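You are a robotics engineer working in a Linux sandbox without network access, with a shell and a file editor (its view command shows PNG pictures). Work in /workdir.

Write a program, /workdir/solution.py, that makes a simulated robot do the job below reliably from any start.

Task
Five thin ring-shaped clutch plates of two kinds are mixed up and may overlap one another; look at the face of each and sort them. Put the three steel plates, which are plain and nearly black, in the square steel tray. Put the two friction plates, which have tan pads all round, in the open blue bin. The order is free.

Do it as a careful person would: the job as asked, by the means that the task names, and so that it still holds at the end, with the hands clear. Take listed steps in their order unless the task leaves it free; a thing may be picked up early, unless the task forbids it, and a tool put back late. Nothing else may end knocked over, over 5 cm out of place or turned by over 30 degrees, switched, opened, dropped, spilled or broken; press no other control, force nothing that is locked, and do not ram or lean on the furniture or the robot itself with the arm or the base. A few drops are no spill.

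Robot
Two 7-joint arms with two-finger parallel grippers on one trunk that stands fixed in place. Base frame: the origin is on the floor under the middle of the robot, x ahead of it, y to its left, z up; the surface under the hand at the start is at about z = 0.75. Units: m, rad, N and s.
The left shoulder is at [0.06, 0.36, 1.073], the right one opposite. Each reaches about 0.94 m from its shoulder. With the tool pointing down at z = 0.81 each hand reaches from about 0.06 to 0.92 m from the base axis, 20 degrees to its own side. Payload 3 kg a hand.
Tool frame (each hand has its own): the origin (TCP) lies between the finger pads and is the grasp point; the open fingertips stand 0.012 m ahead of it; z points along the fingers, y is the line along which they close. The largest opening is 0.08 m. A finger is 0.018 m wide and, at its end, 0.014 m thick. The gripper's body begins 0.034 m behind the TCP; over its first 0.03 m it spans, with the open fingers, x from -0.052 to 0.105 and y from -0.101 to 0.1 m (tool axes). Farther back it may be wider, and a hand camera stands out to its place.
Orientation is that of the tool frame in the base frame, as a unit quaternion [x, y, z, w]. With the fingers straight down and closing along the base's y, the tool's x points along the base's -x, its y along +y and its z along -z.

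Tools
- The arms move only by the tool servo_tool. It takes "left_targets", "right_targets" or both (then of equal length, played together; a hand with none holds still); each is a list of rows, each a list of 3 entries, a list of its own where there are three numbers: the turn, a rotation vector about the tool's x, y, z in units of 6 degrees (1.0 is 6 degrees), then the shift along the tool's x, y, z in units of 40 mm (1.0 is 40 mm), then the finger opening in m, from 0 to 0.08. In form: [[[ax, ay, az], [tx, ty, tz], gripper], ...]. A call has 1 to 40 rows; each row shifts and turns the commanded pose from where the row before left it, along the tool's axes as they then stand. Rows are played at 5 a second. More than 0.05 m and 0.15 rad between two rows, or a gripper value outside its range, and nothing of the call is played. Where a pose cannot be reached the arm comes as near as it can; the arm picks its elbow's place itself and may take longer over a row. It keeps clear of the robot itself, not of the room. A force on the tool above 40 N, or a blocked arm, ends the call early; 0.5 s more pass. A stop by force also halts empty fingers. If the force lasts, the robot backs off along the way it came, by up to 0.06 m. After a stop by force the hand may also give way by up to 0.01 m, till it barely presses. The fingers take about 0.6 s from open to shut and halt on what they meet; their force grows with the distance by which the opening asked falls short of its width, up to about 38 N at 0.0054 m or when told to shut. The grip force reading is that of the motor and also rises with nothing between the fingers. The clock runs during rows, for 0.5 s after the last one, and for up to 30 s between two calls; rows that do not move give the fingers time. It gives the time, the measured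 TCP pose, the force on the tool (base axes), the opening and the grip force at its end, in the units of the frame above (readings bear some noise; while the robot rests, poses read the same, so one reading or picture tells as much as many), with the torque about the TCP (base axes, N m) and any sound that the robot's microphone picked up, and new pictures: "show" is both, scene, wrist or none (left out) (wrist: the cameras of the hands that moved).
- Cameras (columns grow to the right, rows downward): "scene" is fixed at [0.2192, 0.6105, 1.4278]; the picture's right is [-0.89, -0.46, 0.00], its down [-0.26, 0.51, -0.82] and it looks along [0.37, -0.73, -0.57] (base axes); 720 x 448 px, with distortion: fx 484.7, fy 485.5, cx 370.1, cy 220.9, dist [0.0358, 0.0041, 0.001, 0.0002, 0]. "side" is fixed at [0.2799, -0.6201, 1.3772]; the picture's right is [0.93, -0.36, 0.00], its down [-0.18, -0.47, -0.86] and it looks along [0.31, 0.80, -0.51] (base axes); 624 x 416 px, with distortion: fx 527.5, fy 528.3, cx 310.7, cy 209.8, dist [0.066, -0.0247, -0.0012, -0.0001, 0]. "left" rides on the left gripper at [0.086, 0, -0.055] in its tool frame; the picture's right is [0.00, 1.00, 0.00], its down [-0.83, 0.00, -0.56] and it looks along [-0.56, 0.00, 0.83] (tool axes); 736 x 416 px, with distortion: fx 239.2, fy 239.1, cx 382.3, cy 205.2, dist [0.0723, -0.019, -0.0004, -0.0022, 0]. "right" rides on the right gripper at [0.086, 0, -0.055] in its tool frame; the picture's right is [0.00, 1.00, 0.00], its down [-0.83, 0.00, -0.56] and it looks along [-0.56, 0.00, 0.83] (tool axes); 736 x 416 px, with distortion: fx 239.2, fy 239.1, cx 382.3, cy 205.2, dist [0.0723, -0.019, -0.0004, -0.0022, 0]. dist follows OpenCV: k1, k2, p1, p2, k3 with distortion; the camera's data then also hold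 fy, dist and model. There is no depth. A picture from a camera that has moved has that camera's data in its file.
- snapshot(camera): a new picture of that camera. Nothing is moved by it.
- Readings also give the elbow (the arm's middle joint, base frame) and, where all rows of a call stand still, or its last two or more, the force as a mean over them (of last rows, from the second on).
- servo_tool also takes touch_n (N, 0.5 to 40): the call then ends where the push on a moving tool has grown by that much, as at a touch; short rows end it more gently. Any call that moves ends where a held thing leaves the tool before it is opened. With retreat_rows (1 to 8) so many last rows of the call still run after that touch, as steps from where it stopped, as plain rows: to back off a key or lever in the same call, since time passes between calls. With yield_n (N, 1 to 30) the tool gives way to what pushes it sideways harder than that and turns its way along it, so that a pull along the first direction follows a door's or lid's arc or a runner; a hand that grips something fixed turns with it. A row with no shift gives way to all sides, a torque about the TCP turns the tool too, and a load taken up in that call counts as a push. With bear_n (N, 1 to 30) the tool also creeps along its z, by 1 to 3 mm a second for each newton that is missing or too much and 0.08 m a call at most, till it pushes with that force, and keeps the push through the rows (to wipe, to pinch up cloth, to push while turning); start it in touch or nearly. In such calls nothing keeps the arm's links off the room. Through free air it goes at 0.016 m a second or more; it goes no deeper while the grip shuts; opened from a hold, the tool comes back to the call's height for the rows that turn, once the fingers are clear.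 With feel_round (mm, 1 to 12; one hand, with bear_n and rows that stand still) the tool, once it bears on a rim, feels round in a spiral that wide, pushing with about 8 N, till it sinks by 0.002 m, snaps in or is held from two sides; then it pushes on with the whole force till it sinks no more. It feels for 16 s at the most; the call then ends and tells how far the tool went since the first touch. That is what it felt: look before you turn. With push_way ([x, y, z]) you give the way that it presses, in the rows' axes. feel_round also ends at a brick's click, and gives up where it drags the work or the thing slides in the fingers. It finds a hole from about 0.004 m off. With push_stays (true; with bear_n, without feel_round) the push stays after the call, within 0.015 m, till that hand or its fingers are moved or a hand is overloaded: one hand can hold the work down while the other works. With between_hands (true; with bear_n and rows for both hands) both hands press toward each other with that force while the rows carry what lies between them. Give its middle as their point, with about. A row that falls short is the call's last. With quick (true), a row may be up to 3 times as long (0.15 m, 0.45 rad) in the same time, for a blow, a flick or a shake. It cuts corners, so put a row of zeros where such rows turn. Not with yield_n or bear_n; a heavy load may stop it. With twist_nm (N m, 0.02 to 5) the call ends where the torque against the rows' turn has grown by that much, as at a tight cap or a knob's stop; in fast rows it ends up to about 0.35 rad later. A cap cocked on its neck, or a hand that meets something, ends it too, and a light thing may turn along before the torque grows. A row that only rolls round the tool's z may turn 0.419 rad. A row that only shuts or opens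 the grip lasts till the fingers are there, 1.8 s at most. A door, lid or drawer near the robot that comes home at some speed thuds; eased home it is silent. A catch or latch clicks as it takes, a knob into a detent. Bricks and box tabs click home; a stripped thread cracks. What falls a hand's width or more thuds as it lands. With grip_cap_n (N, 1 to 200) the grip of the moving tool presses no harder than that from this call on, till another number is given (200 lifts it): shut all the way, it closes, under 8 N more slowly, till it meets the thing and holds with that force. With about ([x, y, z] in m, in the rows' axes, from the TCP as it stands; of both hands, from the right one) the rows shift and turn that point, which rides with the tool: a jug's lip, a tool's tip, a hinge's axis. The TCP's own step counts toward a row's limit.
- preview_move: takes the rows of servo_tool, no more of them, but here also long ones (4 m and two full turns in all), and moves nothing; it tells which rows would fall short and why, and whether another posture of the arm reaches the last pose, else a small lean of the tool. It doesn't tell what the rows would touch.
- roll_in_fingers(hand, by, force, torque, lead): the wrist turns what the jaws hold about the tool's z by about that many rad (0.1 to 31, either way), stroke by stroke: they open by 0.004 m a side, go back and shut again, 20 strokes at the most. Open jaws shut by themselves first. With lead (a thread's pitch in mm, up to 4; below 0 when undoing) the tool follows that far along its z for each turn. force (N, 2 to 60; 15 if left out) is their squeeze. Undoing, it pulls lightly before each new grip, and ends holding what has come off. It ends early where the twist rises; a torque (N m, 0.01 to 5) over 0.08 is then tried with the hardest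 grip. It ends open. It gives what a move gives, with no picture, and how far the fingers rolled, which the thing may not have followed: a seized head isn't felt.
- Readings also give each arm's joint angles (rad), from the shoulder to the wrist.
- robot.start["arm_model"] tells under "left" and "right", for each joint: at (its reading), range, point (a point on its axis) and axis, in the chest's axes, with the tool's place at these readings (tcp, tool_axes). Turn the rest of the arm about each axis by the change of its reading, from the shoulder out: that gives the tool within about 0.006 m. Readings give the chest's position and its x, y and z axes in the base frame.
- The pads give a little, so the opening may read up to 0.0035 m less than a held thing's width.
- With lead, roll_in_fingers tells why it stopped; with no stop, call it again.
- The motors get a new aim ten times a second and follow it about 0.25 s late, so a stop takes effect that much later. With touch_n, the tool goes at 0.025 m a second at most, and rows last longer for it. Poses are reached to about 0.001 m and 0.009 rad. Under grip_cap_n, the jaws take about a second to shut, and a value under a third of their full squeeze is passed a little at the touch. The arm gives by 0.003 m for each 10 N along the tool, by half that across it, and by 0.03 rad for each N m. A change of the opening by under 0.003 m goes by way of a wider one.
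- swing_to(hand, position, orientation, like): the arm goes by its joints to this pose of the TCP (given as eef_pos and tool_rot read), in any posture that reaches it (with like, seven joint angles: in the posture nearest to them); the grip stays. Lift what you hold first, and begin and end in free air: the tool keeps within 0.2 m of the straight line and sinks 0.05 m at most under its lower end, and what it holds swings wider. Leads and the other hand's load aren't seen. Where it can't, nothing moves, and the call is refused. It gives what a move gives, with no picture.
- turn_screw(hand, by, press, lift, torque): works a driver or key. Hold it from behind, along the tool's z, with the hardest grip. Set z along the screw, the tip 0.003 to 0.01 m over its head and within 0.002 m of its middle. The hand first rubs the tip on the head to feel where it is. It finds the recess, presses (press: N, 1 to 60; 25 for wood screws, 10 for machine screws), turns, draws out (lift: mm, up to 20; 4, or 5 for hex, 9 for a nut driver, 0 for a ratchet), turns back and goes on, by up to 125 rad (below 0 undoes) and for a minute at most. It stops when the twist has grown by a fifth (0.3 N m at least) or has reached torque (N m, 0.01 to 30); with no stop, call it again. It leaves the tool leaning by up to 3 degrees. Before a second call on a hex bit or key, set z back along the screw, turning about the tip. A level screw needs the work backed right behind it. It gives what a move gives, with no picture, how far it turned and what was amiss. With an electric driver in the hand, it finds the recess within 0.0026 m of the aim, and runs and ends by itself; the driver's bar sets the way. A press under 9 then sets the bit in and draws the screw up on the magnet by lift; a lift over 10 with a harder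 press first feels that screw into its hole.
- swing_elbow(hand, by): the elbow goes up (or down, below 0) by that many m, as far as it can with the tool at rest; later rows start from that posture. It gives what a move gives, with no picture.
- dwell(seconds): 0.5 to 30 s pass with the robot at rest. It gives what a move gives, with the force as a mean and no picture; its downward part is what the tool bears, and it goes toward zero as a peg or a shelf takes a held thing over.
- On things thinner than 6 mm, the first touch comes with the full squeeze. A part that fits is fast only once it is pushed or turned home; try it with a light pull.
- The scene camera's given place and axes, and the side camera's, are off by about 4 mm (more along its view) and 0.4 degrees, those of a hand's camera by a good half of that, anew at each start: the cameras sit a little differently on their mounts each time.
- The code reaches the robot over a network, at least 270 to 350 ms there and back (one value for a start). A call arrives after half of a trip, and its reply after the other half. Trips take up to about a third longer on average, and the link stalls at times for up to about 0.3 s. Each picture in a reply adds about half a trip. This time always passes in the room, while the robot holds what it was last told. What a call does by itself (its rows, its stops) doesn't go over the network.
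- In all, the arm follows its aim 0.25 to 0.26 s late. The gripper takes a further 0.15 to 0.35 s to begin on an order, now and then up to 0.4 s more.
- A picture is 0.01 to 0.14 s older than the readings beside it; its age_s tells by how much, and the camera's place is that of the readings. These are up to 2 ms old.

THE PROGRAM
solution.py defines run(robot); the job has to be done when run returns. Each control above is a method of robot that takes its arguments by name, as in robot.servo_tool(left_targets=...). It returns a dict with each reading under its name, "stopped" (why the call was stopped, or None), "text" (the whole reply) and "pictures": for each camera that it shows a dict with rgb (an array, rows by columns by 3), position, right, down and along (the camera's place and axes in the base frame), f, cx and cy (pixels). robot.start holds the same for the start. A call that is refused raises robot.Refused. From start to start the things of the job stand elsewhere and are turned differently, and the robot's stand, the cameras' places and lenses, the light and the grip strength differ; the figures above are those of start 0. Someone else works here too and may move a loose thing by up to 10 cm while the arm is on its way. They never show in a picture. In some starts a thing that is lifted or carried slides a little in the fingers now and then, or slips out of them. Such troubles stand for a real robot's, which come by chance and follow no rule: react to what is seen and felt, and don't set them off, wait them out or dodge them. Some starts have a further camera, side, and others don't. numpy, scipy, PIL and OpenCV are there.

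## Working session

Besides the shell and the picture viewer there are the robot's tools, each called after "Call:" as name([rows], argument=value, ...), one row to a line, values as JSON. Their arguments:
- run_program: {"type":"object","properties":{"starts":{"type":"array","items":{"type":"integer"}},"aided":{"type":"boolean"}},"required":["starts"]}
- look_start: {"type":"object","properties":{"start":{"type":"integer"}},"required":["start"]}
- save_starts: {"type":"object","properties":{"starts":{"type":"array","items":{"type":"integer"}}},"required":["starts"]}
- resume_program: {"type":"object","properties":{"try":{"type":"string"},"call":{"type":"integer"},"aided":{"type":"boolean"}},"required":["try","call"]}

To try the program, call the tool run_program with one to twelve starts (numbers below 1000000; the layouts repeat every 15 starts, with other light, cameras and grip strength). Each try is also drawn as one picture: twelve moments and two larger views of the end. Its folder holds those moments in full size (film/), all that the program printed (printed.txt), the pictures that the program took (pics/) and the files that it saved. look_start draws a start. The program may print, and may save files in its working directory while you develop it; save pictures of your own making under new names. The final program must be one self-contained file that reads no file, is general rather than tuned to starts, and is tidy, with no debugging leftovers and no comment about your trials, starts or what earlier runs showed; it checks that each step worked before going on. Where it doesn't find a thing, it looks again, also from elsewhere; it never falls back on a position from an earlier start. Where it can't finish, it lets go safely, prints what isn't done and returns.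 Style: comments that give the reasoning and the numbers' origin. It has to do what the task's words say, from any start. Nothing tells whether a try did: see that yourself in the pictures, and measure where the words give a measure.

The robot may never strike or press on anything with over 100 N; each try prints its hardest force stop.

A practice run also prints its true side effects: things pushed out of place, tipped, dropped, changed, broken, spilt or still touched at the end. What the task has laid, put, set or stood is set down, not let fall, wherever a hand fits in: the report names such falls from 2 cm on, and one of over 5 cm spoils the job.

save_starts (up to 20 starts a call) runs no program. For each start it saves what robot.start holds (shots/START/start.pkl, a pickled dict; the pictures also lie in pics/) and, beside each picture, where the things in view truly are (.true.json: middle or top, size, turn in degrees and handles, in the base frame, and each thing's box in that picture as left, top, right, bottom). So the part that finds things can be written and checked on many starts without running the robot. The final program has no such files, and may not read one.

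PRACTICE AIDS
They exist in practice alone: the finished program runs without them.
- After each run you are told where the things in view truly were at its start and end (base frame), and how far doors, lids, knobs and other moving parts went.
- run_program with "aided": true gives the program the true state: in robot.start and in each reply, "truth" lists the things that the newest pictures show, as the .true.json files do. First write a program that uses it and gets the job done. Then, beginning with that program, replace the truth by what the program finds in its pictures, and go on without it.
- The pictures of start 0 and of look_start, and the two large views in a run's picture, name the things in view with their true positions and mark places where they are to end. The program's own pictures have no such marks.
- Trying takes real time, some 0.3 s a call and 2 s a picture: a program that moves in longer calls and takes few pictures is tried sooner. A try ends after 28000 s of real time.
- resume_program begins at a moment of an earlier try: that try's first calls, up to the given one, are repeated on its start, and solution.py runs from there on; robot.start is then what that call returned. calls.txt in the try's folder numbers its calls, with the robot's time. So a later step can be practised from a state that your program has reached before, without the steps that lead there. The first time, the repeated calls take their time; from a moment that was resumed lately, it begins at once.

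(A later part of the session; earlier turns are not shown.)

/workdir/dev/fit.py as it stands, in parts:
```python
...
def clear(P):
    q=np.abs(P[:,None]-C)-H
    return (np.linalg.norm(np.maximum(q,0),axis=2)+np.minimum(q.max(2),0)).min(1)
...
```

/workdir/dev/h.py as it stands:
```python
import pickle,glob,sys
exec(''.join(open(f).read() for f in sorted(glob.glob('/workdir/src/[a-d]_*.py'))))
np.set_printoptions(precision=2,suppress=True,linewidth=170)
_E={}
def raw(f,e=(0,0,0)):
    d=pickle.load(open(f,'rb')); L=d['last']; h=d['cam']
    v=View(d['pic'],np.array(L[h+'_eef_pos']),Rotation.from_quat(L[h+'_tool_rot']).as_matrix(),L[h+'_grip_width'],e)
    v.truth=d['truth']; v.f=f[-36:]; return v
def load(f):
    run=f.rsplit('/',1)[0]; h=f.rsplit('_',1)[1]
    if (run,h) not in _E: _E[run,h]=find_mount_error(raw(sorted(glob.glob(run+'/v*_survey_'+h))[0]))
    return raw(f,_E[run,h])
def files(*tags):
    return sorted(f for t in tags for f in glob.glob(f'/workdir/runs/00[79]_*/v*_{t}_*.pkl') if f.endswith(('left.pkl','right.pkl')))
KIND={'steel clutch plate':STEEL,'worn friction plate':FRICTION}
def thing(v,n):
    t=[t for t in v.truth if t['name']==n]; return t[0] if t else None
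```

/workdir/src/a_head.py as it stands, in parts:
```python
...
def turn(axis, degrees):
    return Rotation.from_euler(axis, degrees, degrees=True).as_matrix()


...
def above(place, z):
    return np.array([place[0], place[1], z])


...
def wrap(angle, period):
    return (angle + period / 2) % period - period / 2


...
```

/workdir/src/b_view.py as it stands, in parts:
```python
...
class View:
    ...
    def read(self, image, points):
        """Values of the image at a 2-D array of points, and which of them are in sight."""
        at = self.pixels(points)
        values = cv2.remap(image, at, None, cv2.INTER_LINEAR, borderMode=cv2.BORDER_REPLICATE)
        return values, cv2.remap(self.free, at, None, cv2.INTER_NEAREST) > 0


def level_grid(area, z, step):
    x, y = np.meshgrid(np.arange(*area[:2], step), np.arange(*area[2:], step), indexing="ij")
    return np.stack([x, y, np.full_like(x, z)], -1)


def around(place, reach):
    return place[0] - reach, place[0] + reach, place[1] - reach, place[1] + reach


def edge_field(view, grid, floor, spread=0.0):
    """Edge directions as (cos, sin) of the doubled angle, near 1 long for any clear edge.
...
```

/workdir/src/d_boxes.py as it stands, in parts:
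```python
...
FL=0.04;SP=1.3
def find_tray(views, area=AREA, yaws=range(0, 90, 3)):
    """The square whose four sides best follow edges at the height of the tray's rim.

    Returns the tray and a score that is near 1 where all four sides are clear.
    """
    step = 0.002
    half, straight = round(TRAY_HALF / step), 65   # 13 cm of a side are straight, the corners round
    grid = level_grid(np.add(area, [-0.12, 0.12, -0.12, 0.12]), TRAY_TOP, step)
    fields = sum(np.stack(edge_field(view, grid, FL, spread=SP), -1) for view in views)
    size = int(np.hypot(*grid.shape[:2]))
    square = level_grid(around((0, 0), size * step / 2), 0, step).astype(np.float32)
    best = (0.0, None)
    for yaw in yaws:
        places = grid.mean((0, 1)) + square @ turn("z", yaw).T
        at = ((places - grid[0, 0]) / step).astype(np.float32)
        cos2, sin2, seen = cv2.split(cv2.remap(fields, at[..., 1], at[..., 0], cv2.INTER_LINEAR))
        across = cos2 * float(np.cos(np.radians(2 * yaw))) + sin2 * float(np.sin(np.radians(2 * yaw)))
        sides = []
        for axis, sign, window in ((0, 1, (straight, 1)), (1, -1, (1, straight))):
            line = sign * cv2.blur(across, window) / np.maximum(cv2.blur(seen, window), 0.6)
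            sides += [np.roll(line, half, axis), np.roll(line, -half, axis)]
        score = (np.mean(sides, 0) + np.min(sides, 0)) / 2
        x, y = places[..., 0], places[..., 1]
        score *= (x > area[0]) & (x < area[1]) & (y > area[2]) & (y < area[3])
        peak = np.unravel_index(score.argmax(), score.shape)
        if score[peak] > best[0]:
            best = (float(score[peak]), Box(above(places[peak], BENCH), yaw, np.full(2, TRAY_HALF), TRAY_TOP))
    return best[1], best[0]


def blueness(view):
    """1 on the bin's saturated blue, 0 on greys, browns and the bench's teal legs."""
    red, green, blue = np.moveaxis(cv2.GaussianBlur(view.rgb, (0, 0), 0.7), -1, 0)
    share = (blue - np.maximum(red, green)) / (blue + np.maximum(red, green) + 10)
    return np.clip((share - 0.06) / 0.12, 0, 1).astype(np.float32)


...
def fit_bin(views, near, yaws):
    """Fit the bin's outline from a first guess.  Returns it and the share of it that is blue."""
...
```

```bash
cd /workdir && python3 - <<'E'
s=open('src/d_boxes.py').read()
a=s.index('FL=0.04'); b=s.index('def blueness')
s=s[:a]+'''def find_tray(views, area=AREA, yaws=range(0, 90, 3)):
    """The square whose four sides best follow edges at the height of the tray's rim.

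    Returns the tray and a score that is near 1 where all four sides are clear.
    """
    step = 0.002
    half, straight = round(TRAY_HALF / step), 65   # 13 cm of a side are straight, the corners round
    # The rim's shine and the shade under it are centred 5 mm below its top.
    grid = level_grid(np.add(area, [-0.12, 0.12, -0.12, 0.12]), TRAY_TOP - 0.005, step)
    fields = sum(np.stack(edge_field(view, grid, 0.04, spread=1.3), -1) for view in views)
    allowed = np.zeros(grid.shape[:2], np.float32)
    allowed[60:-60, 60:-60] = 1
    fields = np.dstack([fields, allowed]).astype(np.float32)
    size = int(np.hypot(*allowed.shape))
    best = (0.0, None)
    for yaw in yaws:   # turn the map so that the sides run along its rows and columns
        spin = turn("z", -yaw)[:2, :2]
        warp = np.c_[spin, np.array(allowed.shape[::-1]) / 2 - spin @ [size / 2, size / 2]]
        cos2, sin2, seen, inside = cv2.split(
            cv2.warpAffine(fields, warp, (size, size), flags=cv2.INTER_LINEAR | cv2.WARP_INVERSE_MAP))
        across = cv2.addWeighted(cos2, np.cos(np.radians(2 * yaw)), sin2, np.sin(np.radians(2 * yaw)), 0)
        sides = []
        for axis, sign, window in ((0, 1, (straight, 1)), (1, -1, (1, straight))):
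            line = sign * cv2.blur(across, window) / np.maximum(cv2.blur(seen, window), 0.6)
            sides += [np.roll(line, half, axis), np.roll(line, -half, axis)]
        score = (sum(sides) / 4 + np.minimum.reduce(sides)) / 2 * inside
        _, peak, _, at = cv2.minMaxLoc(score)
        if peak > best[0]:
            centre = grid[0, 0, :2] + step * (warp @ [*at, 1])[::-1]
            best = (peak, Box(above(centre, BENCH), yaw, np.full(2, TRAY_HALF), TRAY_TOP))
    return best[1], best[0]


'''+s[b:]
open('src/d_boxes.py','w').write(s)
E
cat > dev/t9.py <<'E'
exec(open('/workdir/dev/h.py').read())
import time
A=[];t0=time.time()
for run in sorted(glob.glob('/workdir/runs/00[79]_*')):
    V=[load(f) for f in sorted(glob.glob(run+f'/v*_survey_*')) if f.endswith(('left.pkl','right.pkl'))]
    T=thing(V[0],'steel soaking tray'); tr,s=find_tray(V)
    # best rival elsewhere
    c=T['centre']; riv=max(find_tray(V,a)[1] for a in((AREA[0],AREA[1],AREA[2],c[1]-0.04),(AREA[0],AREA[1],c[1]+0.04,AREA[3])))
    A.append(np.r_[(tr.centre-T['centre'])[:2]*1000,wrap(tr.yaw-T['yaw'],90),s,riv])
print(np.mean(A,0),np.std(A,0),np.min(A,0),np.max(A,0),(time.time()-t0)/17)
for tag in('mid','aftertray','overtray'):
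    A=[];B_=[]
    for f in files(tag):
        if not f.endswith('left.pkl'): continue
        v=load(f); T=thing(v,'steel soaking tray')
        if T is None: continue
        y=round(T['yaw']/3)*3
        tr,s=find_tray([v],around(T['centre'],0.012),range(y-3,y+4,3))
        A.append(np.r_[(tr.centre-T['centre'])[:2]*1000 if tr else [0,0],s])
        B_.append(find_tray([v],around(np.add(T['centre'],[0.03,0.035,0]),0.012),range(y-3,y+4,3))[1])
    print(tag,np.percentile(A,[0,10,50,100],axis=0).T,'shifted',np.percentile(B_,[50,100]))
E
cat > dev/t10.py <<'E'
exec(open('/workdir/dev/h.py').read())
for tag in('survey','mid','via','overbin','afterbin','tilted'):
    A=[]
    for f in files(tag):
        if not f.endswith('right.pkl'): continue
        v=load(f); T=thing(v,'parts bin')
        if T is None: continue
        b,s=fit_bin([v],np.add(T['centre'],[0.003,-0.003,0]),[T['yaw']+1])
        A.append(np.r_[(b.centre-T['centre'])[:2]*1000,wrap(b.yaw-T['yaw'],360),s])
    print(tag,len(A),np.percentile(A,[0,10,50,90,100],axis=0).T)
E
(python3 dev/t10.py > /tmp/o1 2>&1 &) ; python3 dev/t9.py; cat /tmp/o1
```

```text
[-0.67  0.17  0.24  0.76  0.28] [1.21 1.06 1.06 0.07 0.04] [-2.72 -2.   -2.    0.62  0.23] [1.51 1.81 3.   0.86 0.38] 6.167557281606338
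mid [[-12.    -3.89   0.     6.8 ]
 [ -7.61  -4.16   0.     7.33]
 [  0.16   0.21   0.28   0.92]] shifted [0.08 0.28]
aftertray [[-2.2  -1.54 -0.21  2.2 ]
 [-2.82 -2.52 -1.99  0.52]
 [ 0.73  0.78  0.83  0.87]] shifted [0.17 0.34]
overtray [[-1.93  0.58  4.33  9.15]
 [-4.89 -2.55 -0.9   8.53]
 [ 0.35  0.52  0.64  0.83]] shifted [0.23 0.38]
survey 17 [[-2.19 -0.74  0.49  3.1   3.75]
 [-2.02 -1.64 -0.62  0.83  0.94]
 [-0.7  -0.49 -0.21  0.08  0.19]
 [ 0.94  0.94  0.98  0.98  0.99]]
mid 37 [[-2.48 -1.64  1.16  2.12  2.86]
 [-1.21 -0.74  0.41  1.94  3.44]
 [-1.66 -1.45 -0.5  -0.01  0.94]
 [ 0.9   0.91  0.95  0.97  0.98]]
via 36 [[-0.36  0.24  2.23  3.09  3.28]
 [-1.84 -0.81  0.35  1.89  2.21]
 [-1.1  -0.78 -0.49  0.04  0.44]
 [ 0.87  0.87  0.96  0.97  0.98]]
overbin 36 [[-1.17 -0.5   0.52  1.45  2.31]
 [-1.38 -0.81  0.14  1.26  1.38]
 [-0.4  -0.17  0.14  0.39  0.53]
 [ 0.76  0.77  0.8   0.95  0.96]]
afterbin 36 [[-1.49 -1.29 -0.38  0.26  0.76]
 [-1.55 -0.94  0.17  1.    1.48]
 [-0.26 -0.19  0.09  0.22  0.33]
 [ 0.91  0.92  0.95  0.96  0.96]]
tilted 36 [[-6.25 -1.61  0.44  1.32  2.08]
 [-0.55  0.01  1.55  9.53 14.39]
 [-0.88 -0.52 -0.05  3.6  11.07]
 [ 0.74  0.75  0.78  0.94  0.95]]
```

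```bash
cd /workdir && ls src dev && cat src/a_head.py src/b_view.py
```

```text
dev:
R.pkl
base.py
base2.py
base3.py
e1.py
e2.py
e3.py
e4.py
e5.py
e6.py
e7.py
e8.py
e9.py
fit.py
fit2.py
geo.py
h.py
held.py
mont.py
pm.py
short.py
t1.py
t10.py
t2.py
t3.py
t4.py
t5.py
t6.py
t7.py
t8.py
t9.py
v1.py

src:
a_head.py
b_view.py
c_plates.py
d_boxes.py
"""Sort five clutch plates: the steel ones into the tray, the friction ones into the bin.

Each round surveys the bench with both hand cameras, takes the plate that lies on top
and sets it down in its container.  A steel plate is held from inside its hole and is
carried low.  A friction plate is pinched across its rim: the hand does not fit into the
bin, so it leans over the bin's wall until the plate's far edge rests on the floor.

Lengths are in m and angles in degrees.  The sizes of the things and of the hand are
measured from camera pictures, unless the robot's data sheet is named.
"""
from dataclasses import dataclass

import cv2
import numpy as np
from scipy.ndimage import maximum_filter, uniform_filter1d
from scipy.optimize import minimize
from scipy.spatial.transform import Rotation

STEEL, FRICTION = "steel", "friction"
WANTED = {STEEL: 3, FRICTION: 2}

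BENCH = 0.75                    # height of the work top (data sheet)
FLOOR = BENCH + 0.004           # floor of either container; also the mean height of piled plates
AREA = (0.36, 1.0, -0.62, 0.62)  # x and y limits of what the arms can reach on the bench

OUTER = 0.0533                  # outer radius of both kinds of plate
TEETH = 0.0413                  # radius of a steel plate's toothed hole
RIM = 0.0485                    # radius of the middle of a friction plate's rim
BEATS = 36                      # pads, or teeth, round one plate

TRAY_HALF, TRAY_TOP = 0.084, BENCH + 0.04
BIN_HALF, BIN_TOP = np.array([0.074, 0.117]), BENCH + 0.125
BIN_FRONT = BENCH + 0.07        # top of the low wall at the bin's open end, its own -y

TIP = 0.012                     # the fingertips stand this far ahead of the TCP (data sheet)
DOWN = np.diag([-1.0, 1.0, -1.0])  # fingers down, closing along y, camera on the robot's side
UP = np.array([0.0, 0.0, 1.0])


def turn(axis, degrees):
    return Rotation.from_euler(axis, degrees, degrees=True).as_matrix()


def upright(yaw):
    return turn("z", yaw) @ DOWN


def above(place, z):
    return np.array([place[0], place[1], z])


def apart(a, b):
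    """Level distance between two places."""
    return float(np.hypot(a[0] - b[0], a[1] - b[1]))


def wrap(angle, period):
    return (angle + period / 2) % period - period / 2


@dataclass(eq=False)
class Plate:
    kind: str
    centre: np.ndarray
    score: float
    view: "View"


@dataclass(eq=False)
class Box:
    """The tray or the bin; its centre lies on the bench."""
    centre: np.ndarray
    yaw: float
    half: np.ndarray
    top: float

    def local(self, points):
        return (np.asarray(points) - self.centre) @ turn("z", self.yaw)

    def world(self, points):
        return np.asarray(points) @ turn("z", self.yaw).T + self.centre

    def holds(self, place):
        # A plate inside has its centre at least its radius, less some slack, from the walls.
        return bool((np.abs(self.local(place)[:2]) < self.half - 0.03).all())

    def gap(self, points, hollow=False):
        """Least distance of the points from the solid box, or from its walls alone."""
        q = self.local(points)
        level = (np.abs(q[..., :2]) - self.half).max(-1)
        level = np.abs(level + 0.002) - 0.002 if hollow else level
        return float(np.maximum(level, q[..., 2] + BENCH - self.top).min())


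# ---------------------------------------------------------------- pictures

class View:
    """A hand camera's picture, read at points in space."""

    def __init__(self, picture, tcp, tool, opening, mount_error=(0, 0, 0)):
        self.tcp, self.tool, self.opening = tcp, tool, opening
        self.eye = np.array(picture["position"], float) + tool @ mount_error
        self.axes = np.array([picture["right"], picture["down"], picture["along"]], float)
        self.focal = np.array([picture["f"], picture.get("fy", picture["f"])])
        self.middle = np.array([picture["cx"], picture["cy"]])
        self.dist = picture.get("dist", [0] * 5)
        self.rgb = np.asarray(picture["rgb"])[..., :3].astype(np.float32)
        # Logarithms make contrast independent of exposure; 20 keeps the grain of black down.
        self.log = np.log(self.rgb + 20)
        self.grey = self.log.mean(2)
        self.free = self._unhidden()

    def _unhidden(self):
        """Mask of the pixels that the fingers and the gripper's body leave free."""
        free = np.ones(self.grey.shape, np.uint8)
        # Sections through one finger, with 2 mm to spare: (inner y, outer y, z).
        sections = [(-0.002, 0.016, 0.014), (-0.002, 0.018, -0.008), (0.004, 0.035, -0.04)]
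        for side in (-1, 1):
            for pair in (sections[:2], sections[1:]):
                corners = np.array([[x, side * (self.opening / 2 + y), z] for x in (-0.011, 0.011)
                                    for inner, outer, z in pair for y in (inner, outer)])
                outline = self.pixels(self.tcp + corners @ self.tool.T).astype(np.int32)
                cv2.fillConvexPoly(free, cv2.convexHull(outline), 0)
        free[int(self.middle[1] + 0.76 * self.focal[1]):] = 0
        return free

    def pixels(self, points):
        q = (points - self.eye) @ self.axes.T
        depth = np.maximum(q[..., 2], 1e-3)
        # The lens model folds back far outside the picture, so such rays are clipped.
        x, y = np.clip(q[..., 0] / depth, -1.9, 1.9), np.clip(q[..., 1] / depth, -1.3, 1.3)
        k1, k2, p1, p2, k3 = self.dist
        r2 = x * x + y * y
        gain = 1 + r2 * (k1 + r2 * (k2 + r2 * k3))
        u = x * gain + 2 * p1 * x * y + p2 * (r2 + 2 * x * x)
        v = y * gain + p1 * (r2 + 2 * y * y) + 2 * p2 * x * y
        return (np.stack([u, v], -1) * self.focal + self.middle).astype(np.float32)

    def read(self, image, points):
        """Values of the image at a 2-D array of points, and which of them are in sight."""
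        at = self.pixels(points)
        values = cv2.remap(image, at, None, cv2.INTER_LINEAR, borderMode=cv2.BORDER_REPLICATE)
        return values, cv2.remap(self.free, at, None, cv2.INTER_NEAREST) > 0


def level_grid(area, z, step):
    x, y = np.meshgrid(np.arange(*area[:2], step), np.arange(*area[2:], step), indexing="ij")
    return np.stack([x, y, np.full_like(x, z)], -1)


def around(place, reach):
    return place[0] - reach, place[0] + reach, place[1] - reach, place[1] + reach


def edge_field(view, grid, floor, spread=0.0):
    """Edge directions as (cos, sin) of the doubled angle, near 1 long for any clear edge.

    Glare turns black steel white, so neither an edge's sign nor its strength counts.
    """
    image, seen = view.read(view.log, grid)
    image = cv2.GaussianBlur(image, (0, 0), 1.0)
    gx, gy = cv2.Sobel(image, -1, 0, 1, scale=1 / 8), cv2.Sobel(image, -1, 1, 0, scale=1 / 8)
    products = np.stack([(gx * gx).mean(2), (gy * gy).mean(2), (gx * gy).mean(2)], -1)
    if spread:   # merges the two flanks of a thin line
        products = cv2.GaussianBlur(products, (0, 0), spread)
    xx, yy, xy = np.moveaxis(products, -1, 0)
    seen = cv2.erode(seen.astype(np.uint8), np.ones((5, 5), np.uint8))
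    weight = seen / (xx + yy + floor ** 2)
    return (xx - yy) * weight, 2 * xy * weight, seen


def find_mount_error(view):
    """Where the camera really sits on the hand, from the seams of the two finger pads.

    Each dark pad meets its light finger in a V that shows against any background.  The
    camera is shifted until both Vs lie where the fingers' shape puts them.
    """
    t = np.linspace(0.001, 0.014, 14)[:, None]
    corner = np.array([0.0088, view.opening / 2 + 0.009, -0.0053])
    seam = np.vstack([corner + t * [0, 0, 1], corner - t * [1, 0, 0]])
    seam = np.vstack([seam, seam * [1, -1, 1]])
    outward = np.sign(seam) * [0, 0.0008, 0]
    best = np.zeros(3)
    for span, step in ((0.009, 0.001), (0.001, 0.0002)):
        steps = np.arange(-span, span + step / 2, step)
        shifts = best + np.stack(np.meshgrid(steps, steps, steps), -1).reshape(-1, 3)
        light, dark = (view.read(view.grey, view.tcp + (line - shifts[:, None]) @ view.tool.T)[0]
                       for line in (seam + outward, seam - outward))
        contrast = np.minimum(light - dark, 0.9).reshape(len(shifts), 4, -1).mean(2)
        index = np.argmax(contrast.mean(1) + contrast.min(1))
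        best = shifts[index]
    return best if contrast[index].min() > 0.3 else np.zeros(3)
```

```bash
cd /workdir && cat src/c_plates.py src/d_boxes.py
```

```text
# ---------------------------------------------------------------- plates

ANGLES = np.radians(np.arange(360))
CIRCLE = np.stack([np.cos(ANGLES), np.sin(ANGLES), 0 * ANGLES], -1)
PAD_RADII = np.array([0.046, 0.0475, 0.049, 0.0505])
TOOTH_RADII = TEETH + np.array([-0.001, 0, 0.001])


def beat(view, centre, radii, axes=np.eye(3)):
    """The 36-fold pattern along a circle, for each degree a phasor up to 1 long."""
    values, seen = view.read(view.grey, centre + radii[:, None, None] * CIRCLE @ axes.T)
    period = 360 // BEATS
    wave = values.mean(0)
    wave = 2 * (wave - uniform_filter1d(wave, period, mode="wrap")) * np.exp(-1j * BEATS * ANGLES)
    wave = uniform_filter1d(wave, period, mode="wrap")
    return wave / (np.abs(wave) + 0.04) * seen.all(0)   # 0.04: ripple of grain alone


def find_plates(view, area=AREA):
    """Plates that lie about level, each with its kind read from its face.

    Friction plates are found by their ring of pads, steel ones by two concentric edges
    round a face without pads.  The map has one pixel to the millimetre.
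    """
    grid = level_grid(area, FLOOR, 0.001)
    kx, ky = np.mgrid[-58:59, -58:59] * 0.001
    radius, angle = np.hypot(kx, ky), np.arctan2(ky, kx)

    def match(image, ring, wave):
        kernel = (ring * wave / ring.sum()).astype(np.float32)
        return cv2.filter2D(image.astype(np.float32), -1, kernel, borderType=cv2.BORDER_CONSTANT)

    def edge_at(r):
        ring = np.exp(-0.5 * ((radius - r) / 0.0008) ** 2)
        return match(cos2, ring, np.cos(2 * angle)) + match(sin2, ring, np.sin(2 * angle))

    def peaks(response, least):
        i, j = np.nonzero((response == maximum_filter(response, 9)) & (response > least))
        return sorted(zip(i, j), key=lambda at: -response[at])[:20]

    cos2, sin2, seen = edge_field(view, grid, 0.03)
    edges = edge_at(OUTER) + 0.5 * edge_at(TEETH)
    grey = view.read(view.grey, grid)[0]
    fine = (grey - cv2.GaussianBlur(grey, (0, 0), 3)) * seen
    band = 1.0 * (np.abs(radius - RIM) <= 0.003)
    pads = np.hypot(match(fine, band, np.cos(BEATS * angle)), match(fine, band, np.sin(BEATS * angle)))

    # Scores are about the share of the circle that fits; chance patterns stay below 0.45.
    found = [Plate(FRICTION, grid[at], abs(beat(view, grid[at], PAD_RADII).mean()), view)
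             for at in peaks(pads, 0.03)]
    for at in peaks(edges, 0.5):
        if abs(beat(view, grid[at], PAD_RADII).mean()) < 0.3:
            teeth = abs(beat(view, grid[at], TOOTH_RADII).mean())
            found.append(Plate(STEEL, grid[at], (edges[at] + 0.5 * teeth) / 1.65, view))
    return distinct([plate for plate in found if plate.score > LEAST])

LEAST = 0.5

def distinct(plates):
    """Keep the best sighting of each plate; a ring also echoes up to 2 cm off its centre."""
    kept = []
    for plate in sorted(plates, key=lambda p: -p.score):
        if all(other.kind != plate.kind or apart(other.centre, plate.centre) > 0.02 for other in kept):
            kept.append(plate)
    return kept


def pads_showing(plate, other):
    """Share of a friction plate's pad pattern that shows where another plate crosses it."""
    view = plate.view
    points = plate.centre + np.linspace(0.045, 0.0515, 8)[:, None, None] * CIRCLE
    grey, seen = view.read(view.grey, points)
    phase = np.angle(beat(view, plate.centre, PAD_RADII).mean())
    pattern = np.broadcast_to(np.cos(BEATS * ANGLES + phase), grey.shape)
    off = np.abs(np.linalg.norm(points - other.centre, axis=-1) - 0.048)
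    side = np.cross(other.centre - plate.centre, points - plate.centre)[..., 2] > 0
    shares = []
    for half in (side & seen, ~side & seen):   # two rings cross twice, in different light
        crossing, beside = half & (off < 0.004), half & (off > 0.008) & (off < 0.025)
        if crossing.sum() > 20 and beside.sum() > 20:
            there, nearby = (np.polyfit(pattern[part], grey[part], 1)[0] for part in (crossing, beside))
            shares.append(np.clip(there / max(nearby, 0.05), 0, 1))
    return float(np.mean(shares)) if shares else 0.5


def covered(plate, plates):
    """About how many plates are seen to lie on this one.  Steel on steel cannot be told."""
    count = 0.0
    for other in plates:
        if other is not plate and apart(other.centre, plate.centre) < 2 * OUTER:
            signs = [1 - pads_showing(plate, other)] if plate.kind == FRICTION else []
            signs += [pads_showing(other, plate)] if other.kind == FRICTION else []
            count += max(0.0, 2 * np.mean(signs) - 1) if signs else 0.0
    return count


def held_plate_fit(view, kind, centre, axes):
    """How well a plate of this kind at this pose in the tool's frame matches the picture."""
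    centre, axes = view.tcp + view.tool @ centre, view.tool @ axes
    return abs(beat(view, centre, PAD_RADII if kind == FRICTION else TOOTH_RADII, axes).mean())


# ---------------------------------------------------------------- tray and bin

def find_tray(views, area=AREA, yaws=range(0, 90, 3)):
    """The square whose four sides best follow edges at the height of the tray's rim.

    Returns the tray and a score that is near 1 where all four sides are clear.
    """
    step = 0.002
    half, straight = round(TRAY_HALF / step), 65   # 13 cm of a side are straight, the corners round
    # The rim's shine and the shade under it are centred 5 mm below its top.
    grid = level_grid(np.add(area, [-0.12, 0.12, -0.12, 0.12]), TRAY_TOP - 0.005, step)
    fields = sum(np.stack(edge_field(view, grid, 0.04, spread=1.3), -1) for view in views)
    allowed = np.zeros(grid.shape[:2], np.float32)
    allowed[60:-60, 60:-60] = 1
    fields = np.dstack([fields, allowed]).astype(np.float32)
    size = int(np.hypot(*allowed.shape))
    best = (0.0, None)
    for yaw in yaws:   # turn the map so that the sides run along its rows and columns
        spin = turn("z", -yaw)[:2, :2]
        warp = np.c_[spin, np.array(allowed.shape[::-1]) / 2 - spin @ [size / 2, size / 2]]
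        cos2, sin2, seen, inside = cv2.split(
            cv2.warpAffine(fields, warp, (size, size), flags=cv2.INTER_LINEAR | cv2.WARP_INVERSE_MAP))
        across = cv2.addWeighted(cos2, np.cos(np.radians(2 * yaw)), sin2, np.sin(np.radians(2 * yaw)), 0)
        sides = []
        for axis, sign, window in ((0, 1, (straight, 1)), (1, -1, (1, straight))):
            line = sign * cv2.blur(across, window) / np.maximum(cv2.blur(seen, window), 0.6)
            sides += [np.roll(line, half, axis), np.roll(line, -half, axis)]
        score = (sum(sides) / 4 + np.minimum.reduce(sides)) / 2 * inside
        _, peak, _, at = cv2.minMaxLoc(score)
        if peak > best[0]:
            centre = grid[0, 0, :2] + step * (warp @ [*at, 1])[::-1]
            best = (peak, Box(above(centre, BENCH), yaw, np.full(2, TRAY_HALF), TRAY_TOP))
    return best[1], best[0]


def blueness(view):
    """1 on the bin's saturated blue, 0 on greys, browns and the bench's teal legs."""
    red, green, blue = np.moveaxis(cv2.GaussianBlur(view.rgb, (0, 0), 0.7), -1, 0)
    share = (blue - np.maximum(red, green)) / (blue + np.maximum(red, green) + 10)
    return np.clip((share - 0.06) / 0.12, 0, 1).astype(np.float32)


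def bin_parts():
    """Corners of the bin's convex parts in its own frame."""
    (x, y), top, low = BIN_HALF, BIN_TOP - BENCH, BIN_FRONT - BENCH
    spans = [((-x + 0.002, x - 0.002), (-y, y - 0.004), (0, low)),   # body, up to the low front
             ((-x, x), (y - 0.01, y), (top, top))]                   # rear rim
    parts = [[[a, b, c] for a in xs for b in ys for c in zs] for xs, ys, zs in spans]
    parts[1] += [[side * (x - 0.002), y - 0.005, 0] for side in (-1, 1)]
    for side in (-1, 1):   # side wall, and the 11 mm by which it turns in at the open end
        parts.append([[side * (x - dx), b, top] for dx in (0, 0.004) for b in (-y, y)]
                     + [[side * (x - 0.002), b, 0] for b in (-y, y - 0.005)])
        parts.append([[side * (x - dx), dy - y, z] for dx in (0.002, 0.011) for dy in (0, 0.003) for z in (low, top)])
    return [np.array(part, float) for part in parts]


BIN_PARTS = bin_parts()


class BinOutline:
    """Compares the bin's outline, as one camera would see it, with the blue in its picture."""

    def __init__(self, view, near, step):
        self.eye, self.step = view.eye, step
        grid = level_grid(around(self.flatten(above(near, BENCH + 0.06)), 0.22), BIN_TOP, step)
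        self.origin = grid[0, 0, :2]
        blue, self.seen = view.read(blueness(view), grid)
        self.blue = (2 * blue - 1) * self.seen
        # Summed over the outline, this peaks where the blue falls off most steeply, which
        # no threshold or colour cast shifts.
        chroma = view.read(view.rgb[..., 2] - view.rgb[..., :2].mean(2), grid)[0]
        seen = self.seen.astype(np.float32)
        mean = cv2.GaussianBlur(chroma * seen, (0, 0), 3) / (cv2.GaussianBlur(seen, (0, 0), 3) + 1e-6)
        self.slope = (chroma - mean) * seen

    def flatten(self, points):
        """Where the rays to these points pass the height of the bin's rim."""
        scale = (self.eye[2] - BIN_TOP) / (self.eye[2] - points[..., 2:])
        return self.eye[:2] + (points[..., :2] - self.eye[:2]) * scale

    def draw(self, box):
        mask = np.zeros(self.seen.shape, np.uint8)
        for part in BIN_PARTS:
            corners = (self.flatten(box.world(part)) - self.origin)[:, ::-1] / self.step
            cv2.fillConvexPoly(mask, cv2.convexHull(np.round(corners * 16).astype(np.int32)), 1, shift=4)
        return mask > 0


def fit_bin(views, near, yaws):
    """Fit the bin's outline from a first guess.  Returns it and the share of it that is blue."""
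    def box(pose):
        return Box(np.array([pose[0], pose[1], BENCH]), pose[2], BIN_HALF, BIN_TOP)

    def climb(outlines, votes, pose, size):
        simplex = np.vstack([pose, pose + size * np.diag([1, 1, 500])])
        return minimize(lambda p: -sum(getattr(o, votes)[o.draw(box(p))].sum() for o in outlines), pose,
                        method="Nelder-Mead", options={"initial_simplex": simplex, "maxfev": 120})

    coarse = [BinOutline(view, near, 0.003) for view in views]
    pose = min((climb(coarse, "blue", np.array([near[0], near[1], yaw]), 0.02) for yaw in yaws),
               key=lambda result: result.fun).x
    fine = [BinOutline(view, pose, 0.001) for view in views]
    found = box(climb(fine, "slope", climb(fine, "blue", pose, 0.003).x, 0.002).x)
    inside = np.concatenate([o.blue[o.draw(found) & o.seen] for o in fine])
    return found, (1 + inside.sum() / max(inside.size, 5000)) / 2


def find_bin(views):
    """The bin is the one large blue patch over the bench."""
    grid = level_grid(AREA, BENCH + 0.06, 0.005)
    blue = sum(np.multiply(*view.read(blueness(view), grid)) for view in views)
    blue = cv2.GaussianBlur(blue, (0, 0), 10)
    return fit_bin(views, grid[np.unravel_index(blue.argmax(), blue.shape)], range(0, 360, 45))
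```

```bash
cd /workdir && cat dev/base3.py dev/e9.py dev/fit.py dev/h.py
```

```text
import numpy as np, cv2, pickle
from scipy.spatial.transform import Rotation as Rot
DOWN = np.array([[-1.,0,0],[0,1,0],[0,0,-1]])
def Rz(a): return Rot.from_rotvec([0,0,np.radians(a)]).as_matrix()
def Ry(a): return Rot.from_rotvec([0,np.radians(a),0]).as_matrix()
def Rx(a): return Rot.from_rotvec([np.radians(a),0,0]).as_matrix()
LOG=[]
def log(*a): LOG.append(' '.join(map(str,a))); open('log.txt','w').write('\n'.join(LOG)+'\n')
class B:
    def __init__(s, robot):
        s.r=robot; s.last=robot.start
        if 'left_eef_pos' not in s.last: s.last=robot.dwell(seconds=0.5)
        s.grip={h:min(0.08,max(0,s.last[h+'_grip_width'])) for h in ('left','right')}; s.n=0
    def pose(s,h):
        return np.array(s.last[h+'_eef_pos']), Rot.from_quat(s.last[h+'_tool_rot']).as_matrix()
    def rows(s,h,rows,**k):
        s.last=s.r.servo_tool(**{h+'_targets':rows},show='none',**k); s.grip[h]=rows[-1][2]
        q,Q=s.pose(h)
        log(f"go {h} t={s.last['clock']} to [0] at {q} err 0 rot 0 F {s.last[h+'_contact_force']} T {s.last[h+'_wrist_torque']} w {s.last[h+'_grip_width']} f {s.last[h+'_finger_force']} stop {s.last['stopped']}")
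    def go(s,h,p1=None,R1=None,g=None,step=0.04,turn=0.12,still=0,**k):
        p,R=s.pose(h)
        p1=p if p1 is None else np.array(p1,float); R1=R if R1 is None else R1
        if g is not None: s.grip[h]=g
        rv=Rot.from_matrix(R.T@R1).as_rotvec()
        n=int(max(1,np.ceil(np.linalg.norm(p1-p)/step),np.ceil(np.linalg.norm(rv)/turn)))
        w=np.ones(n)
        if n>2 and 'touch_n' not in k: w=np.r_[1/3,2/3,np.ones(n-2),2/3,1/3]
        w=w/w.sum(); rows=[]
        for f in w:
            rows.append([list(map(float,rv*f/np.radians(6))),list(map(float,R.T@(p1-p)*f/0.04)),float(s.grip[h])])
            R=R@Rot.from_rotvec(rv*f).as_matrix()
        rows+=[[[0,0,0],[0,0,0],float(s.grip[h])]]*still
        while rows:
            s.last=s.r.servo_tool(**{h+'_targets':rows[:40]},show='none',**k); rows=rows[40:]
            if s.last['stopped']: break
        q,Q=s.pose(h)
        log(f"go {h} t={s.last['clock']} to {np.round(p1,4)} at {q} err {np.round((q-p1)*1000,1)} rot {np.degrees(Rot.from_matrix(R1.T@Q).as_rotvec()).round(2)} F {s.last[h+'_contact_force']} T {s.last[h+'_wrist_torque']} w {s.last[h+'_grip_width']} f {s.last[h+'_finger_force']} stop {s.last['stopped']}")
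        return s.last
def run(robot):
    b=B(robot); h='right'; Z=[0,0,0]; b.grip[h]=0.0
    def plate(tag):
        p,R=b.pose(h); T=robot.snapshot(camera=h)['truth']
        t=min([t for t in T if t['name']=='worn friction plate'],key=lambda t:np.linalg.norm(t['centre']-p))
        print(tag,p,t['centre'],t['tilt'],b.last[h+'_contact_force'],b.last[h+'_wrist_torque'][0],b.last[h+'_grip_width'])
    p,R=b.pose(h)
    b.go(h,p-[0,0,0.028],step=0.001,touch_n=2.0); plate('touch')
    p,R=b.pose(h)
    b.go(h,p-[0,0,0.0015],step=0.001); plate('more')
    b.go(h,g=0.02); plate('open')
    b.go(h,p+[0,0,0.16],R,step=0.02)
import numpy as np
from scipy.spatial.transform import Rotation as Rot
from scipy.optimize import minimize
def boxpts(lo,hi,s=0.004):
    ax=[np.linspace(a,b,max(2,int(np.ceil((b-a)/s))+1)) for a,b in zip(lo,hi)]
    G=np.stack(np.meshgrid(*ax,indexing='ij'),-1)
    m=np.zeros(G.shape[:3],bool); m[[0,-1]]=1; m[:,[0,-1]]=1; m[:,:,[0,-1]]=1
    return G[m]
def Ry(a): return Rot.from_rotvec([0,np.radians(a),0]).as_matrix()
def Rx(a): return Rot.from_rotvec([np.radians(a),0,0]).as_matrix()
def Rz(a): return Rot.from_rotvec([0,0,np.radians(a)]).as_matrix()
def hand(op=0.022):
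    P=[boxpts([-0.021,-0.101,-0.1],[0.021,0.101,-0.034],0.006),
       boxpts([-0.052,-0.016,-0.08],[-0.028,0.016,-0.042])]
    cam=boxpts([-0.014,-0.014,-0.026],[0.014,0.014,0.0],0.003)@Ry(-34).T+[0.086,0,-0.055]
    br=boxpts([-0.03,-0.004,-0.004],[0.03,0.004,0.004],0.003)@Ry(-21).T+[0.056,0,-0.083]
    P+=[cam,br]
    for s in (1,-1):
        P.append(boxpts([-0.009,op/2,-0.005],[0.009,op/2+0.014,0.012])*[1,s,1])
        P.append(boxpts([-0.01,op/2+0.005,-0.034],[0.01,op/2+0.026,-0.012])*[1,s,1])
    a=np.linspace(0,2*np.pi,40,endpoint=False)
    for z in np.arange(-0.108,-0.26,-0.008):
        P.append(np.c_[0.044*np.cos(a),0.044*np.sin(a),np.full(40,z)])
    return np.vstack(P)
def ring(side=1,flat=False):
    a=np.linspace(0,2*np.pi,48,endpoint=False)
    if flat:
        c=np.array([0,0,0.048+0.003]); return c,c+np.c_[0.056*np.cos(a),0*a,0.056*np.sin(a)]
    c=np.array([0,side*0.048,0.0105]); return c,c+np.c_[0.057*np.cos(a),0.057*np.sin(a),0*a]
# bin frame: origin on table under middle, open front to -y
BOX=[([-0.073,-0.117,0],[-0.068,0.117,0.125]),([0.068,-0.117,0],[0.073,0.117,0.125]),
     ([-0.073,0.11,0],[0.073,0.117,0.125]),([-0.073,0.10,0.11],[0.073,0.117,0.125]),
     ([-0.073,-0.118,0],[0.073,-0.11,0.071]),([-0.073,-0.117,0],[-0.062,-0.112,0.125]),([0.062,-0.117,0],[0.073,-0.112,0.125])]
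C=np.array([(np.array(a)+b)/2 for a,b in BOX]);H=np.array([(np.array(b)-a)/2 for a,b in BOX])
def clear(P):
    q=np.abs(P[:,None]-C)-H
    return (np.linalg.norm(np.maximum(q,0),axis=2)+np.minimum(q.max(2),0)).min(1)
DOWN=np.diag([-1.,1,-1])
if __name__=='__main__':
    import sys
    HP=hand(); c,RP=ring(1,sys.argv[1]=='flat'); A=np.vstack([HP,RP]); want=float(sys.argv[2])
    rng=np.random.default_rng(0); res=[]
    def pose(x):
        R=Rz(x[2])@DOWN@Rx(x[3])@Ry(x[4]); return np.array([x[0]/1000,x[1]/1000,x[5]/1000])-R@c,R
    def f(x):
        t,R=pose(x); P=A@R.T+t; Q=P[P[:,2]<0.14]
        cl=clear(Q).min(); fl=min(P[len(HP):,2].min()-0.004,P[:len(HP),2].min()-0.004-want)
        out=max(0,abs(x[0])-20)+max(0,abs(x[1])-60)
        return x[5]+8000*max(0,want-cl)+8000*max(0,-fl)+5*out
    for k in range(40):
        x=np.array([0,rng.uniform(-50,50),rng.choice([0,180])+rng.uniform(-40,40),rng.uniform(-50,50),rng.uniform(-30,30),70])
        for rep in range(2):
            r=minimize(f,x,method='Nelder-Mead',options=dict(maxfev=500,initial_simplex=np.vstack([x,x+np.diag([4,10,8,8,6,-12])])));x=r.x
        t,R=pose(x); res.append((r.fun,x,(RP@R.T+t)[:,2].min()))
    for fv,x,lo in sorted(res,key=lambda a:a[0])[:14]: print(round(fv-4,1),x.round(1),'lowest',round(lo*1000-4,1))
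import pickle,glob,sys
exec(''.join(open(f).read() for f in sorted(glob.glob('/workdir/src/[a-d]_*.py'))))
np.set_printoptions(precision=2,suppress=True,linewidth=170)
_E={}
def raw(f,e=(0,0,0)):
    d=pickle.load(open(f,'rb')); L=d['last']; h=d['cam']
    v=View(d['pic'],np.array(L[h+'_eef_pos']),Rotation.from_quat(L[h+'_tool_rot']).as_matrix(),L[h+'_grip_width'],e)
    v.truth=d['truth']; v.f=f[-36:]; return v
def load(f):
    run=f.rsplit('/',1)[0]; h=f.rsplit('_',1)[1]
    if (run,h) not in _E: _E[run,h]=find_mount_error(raw(sorted(glob.glob(run+'/v*_survey_'+h))[0]))
    return raw(f,_E[run,h])
def files(*tags):
    return sorted(f for t in tags for f in glob.glob(f'/workdir/runs/00[79]_*/v*_{t}_*.pkl') if f.endswith(('left.pkl','right.pkl')))
KIND={'steel clutch plate':STEEL,'worn friction plate':FRICTION}
def thing(v,n):
    t=[t for t in v.truth if t['name']==n]; return t[0] if t else None
```

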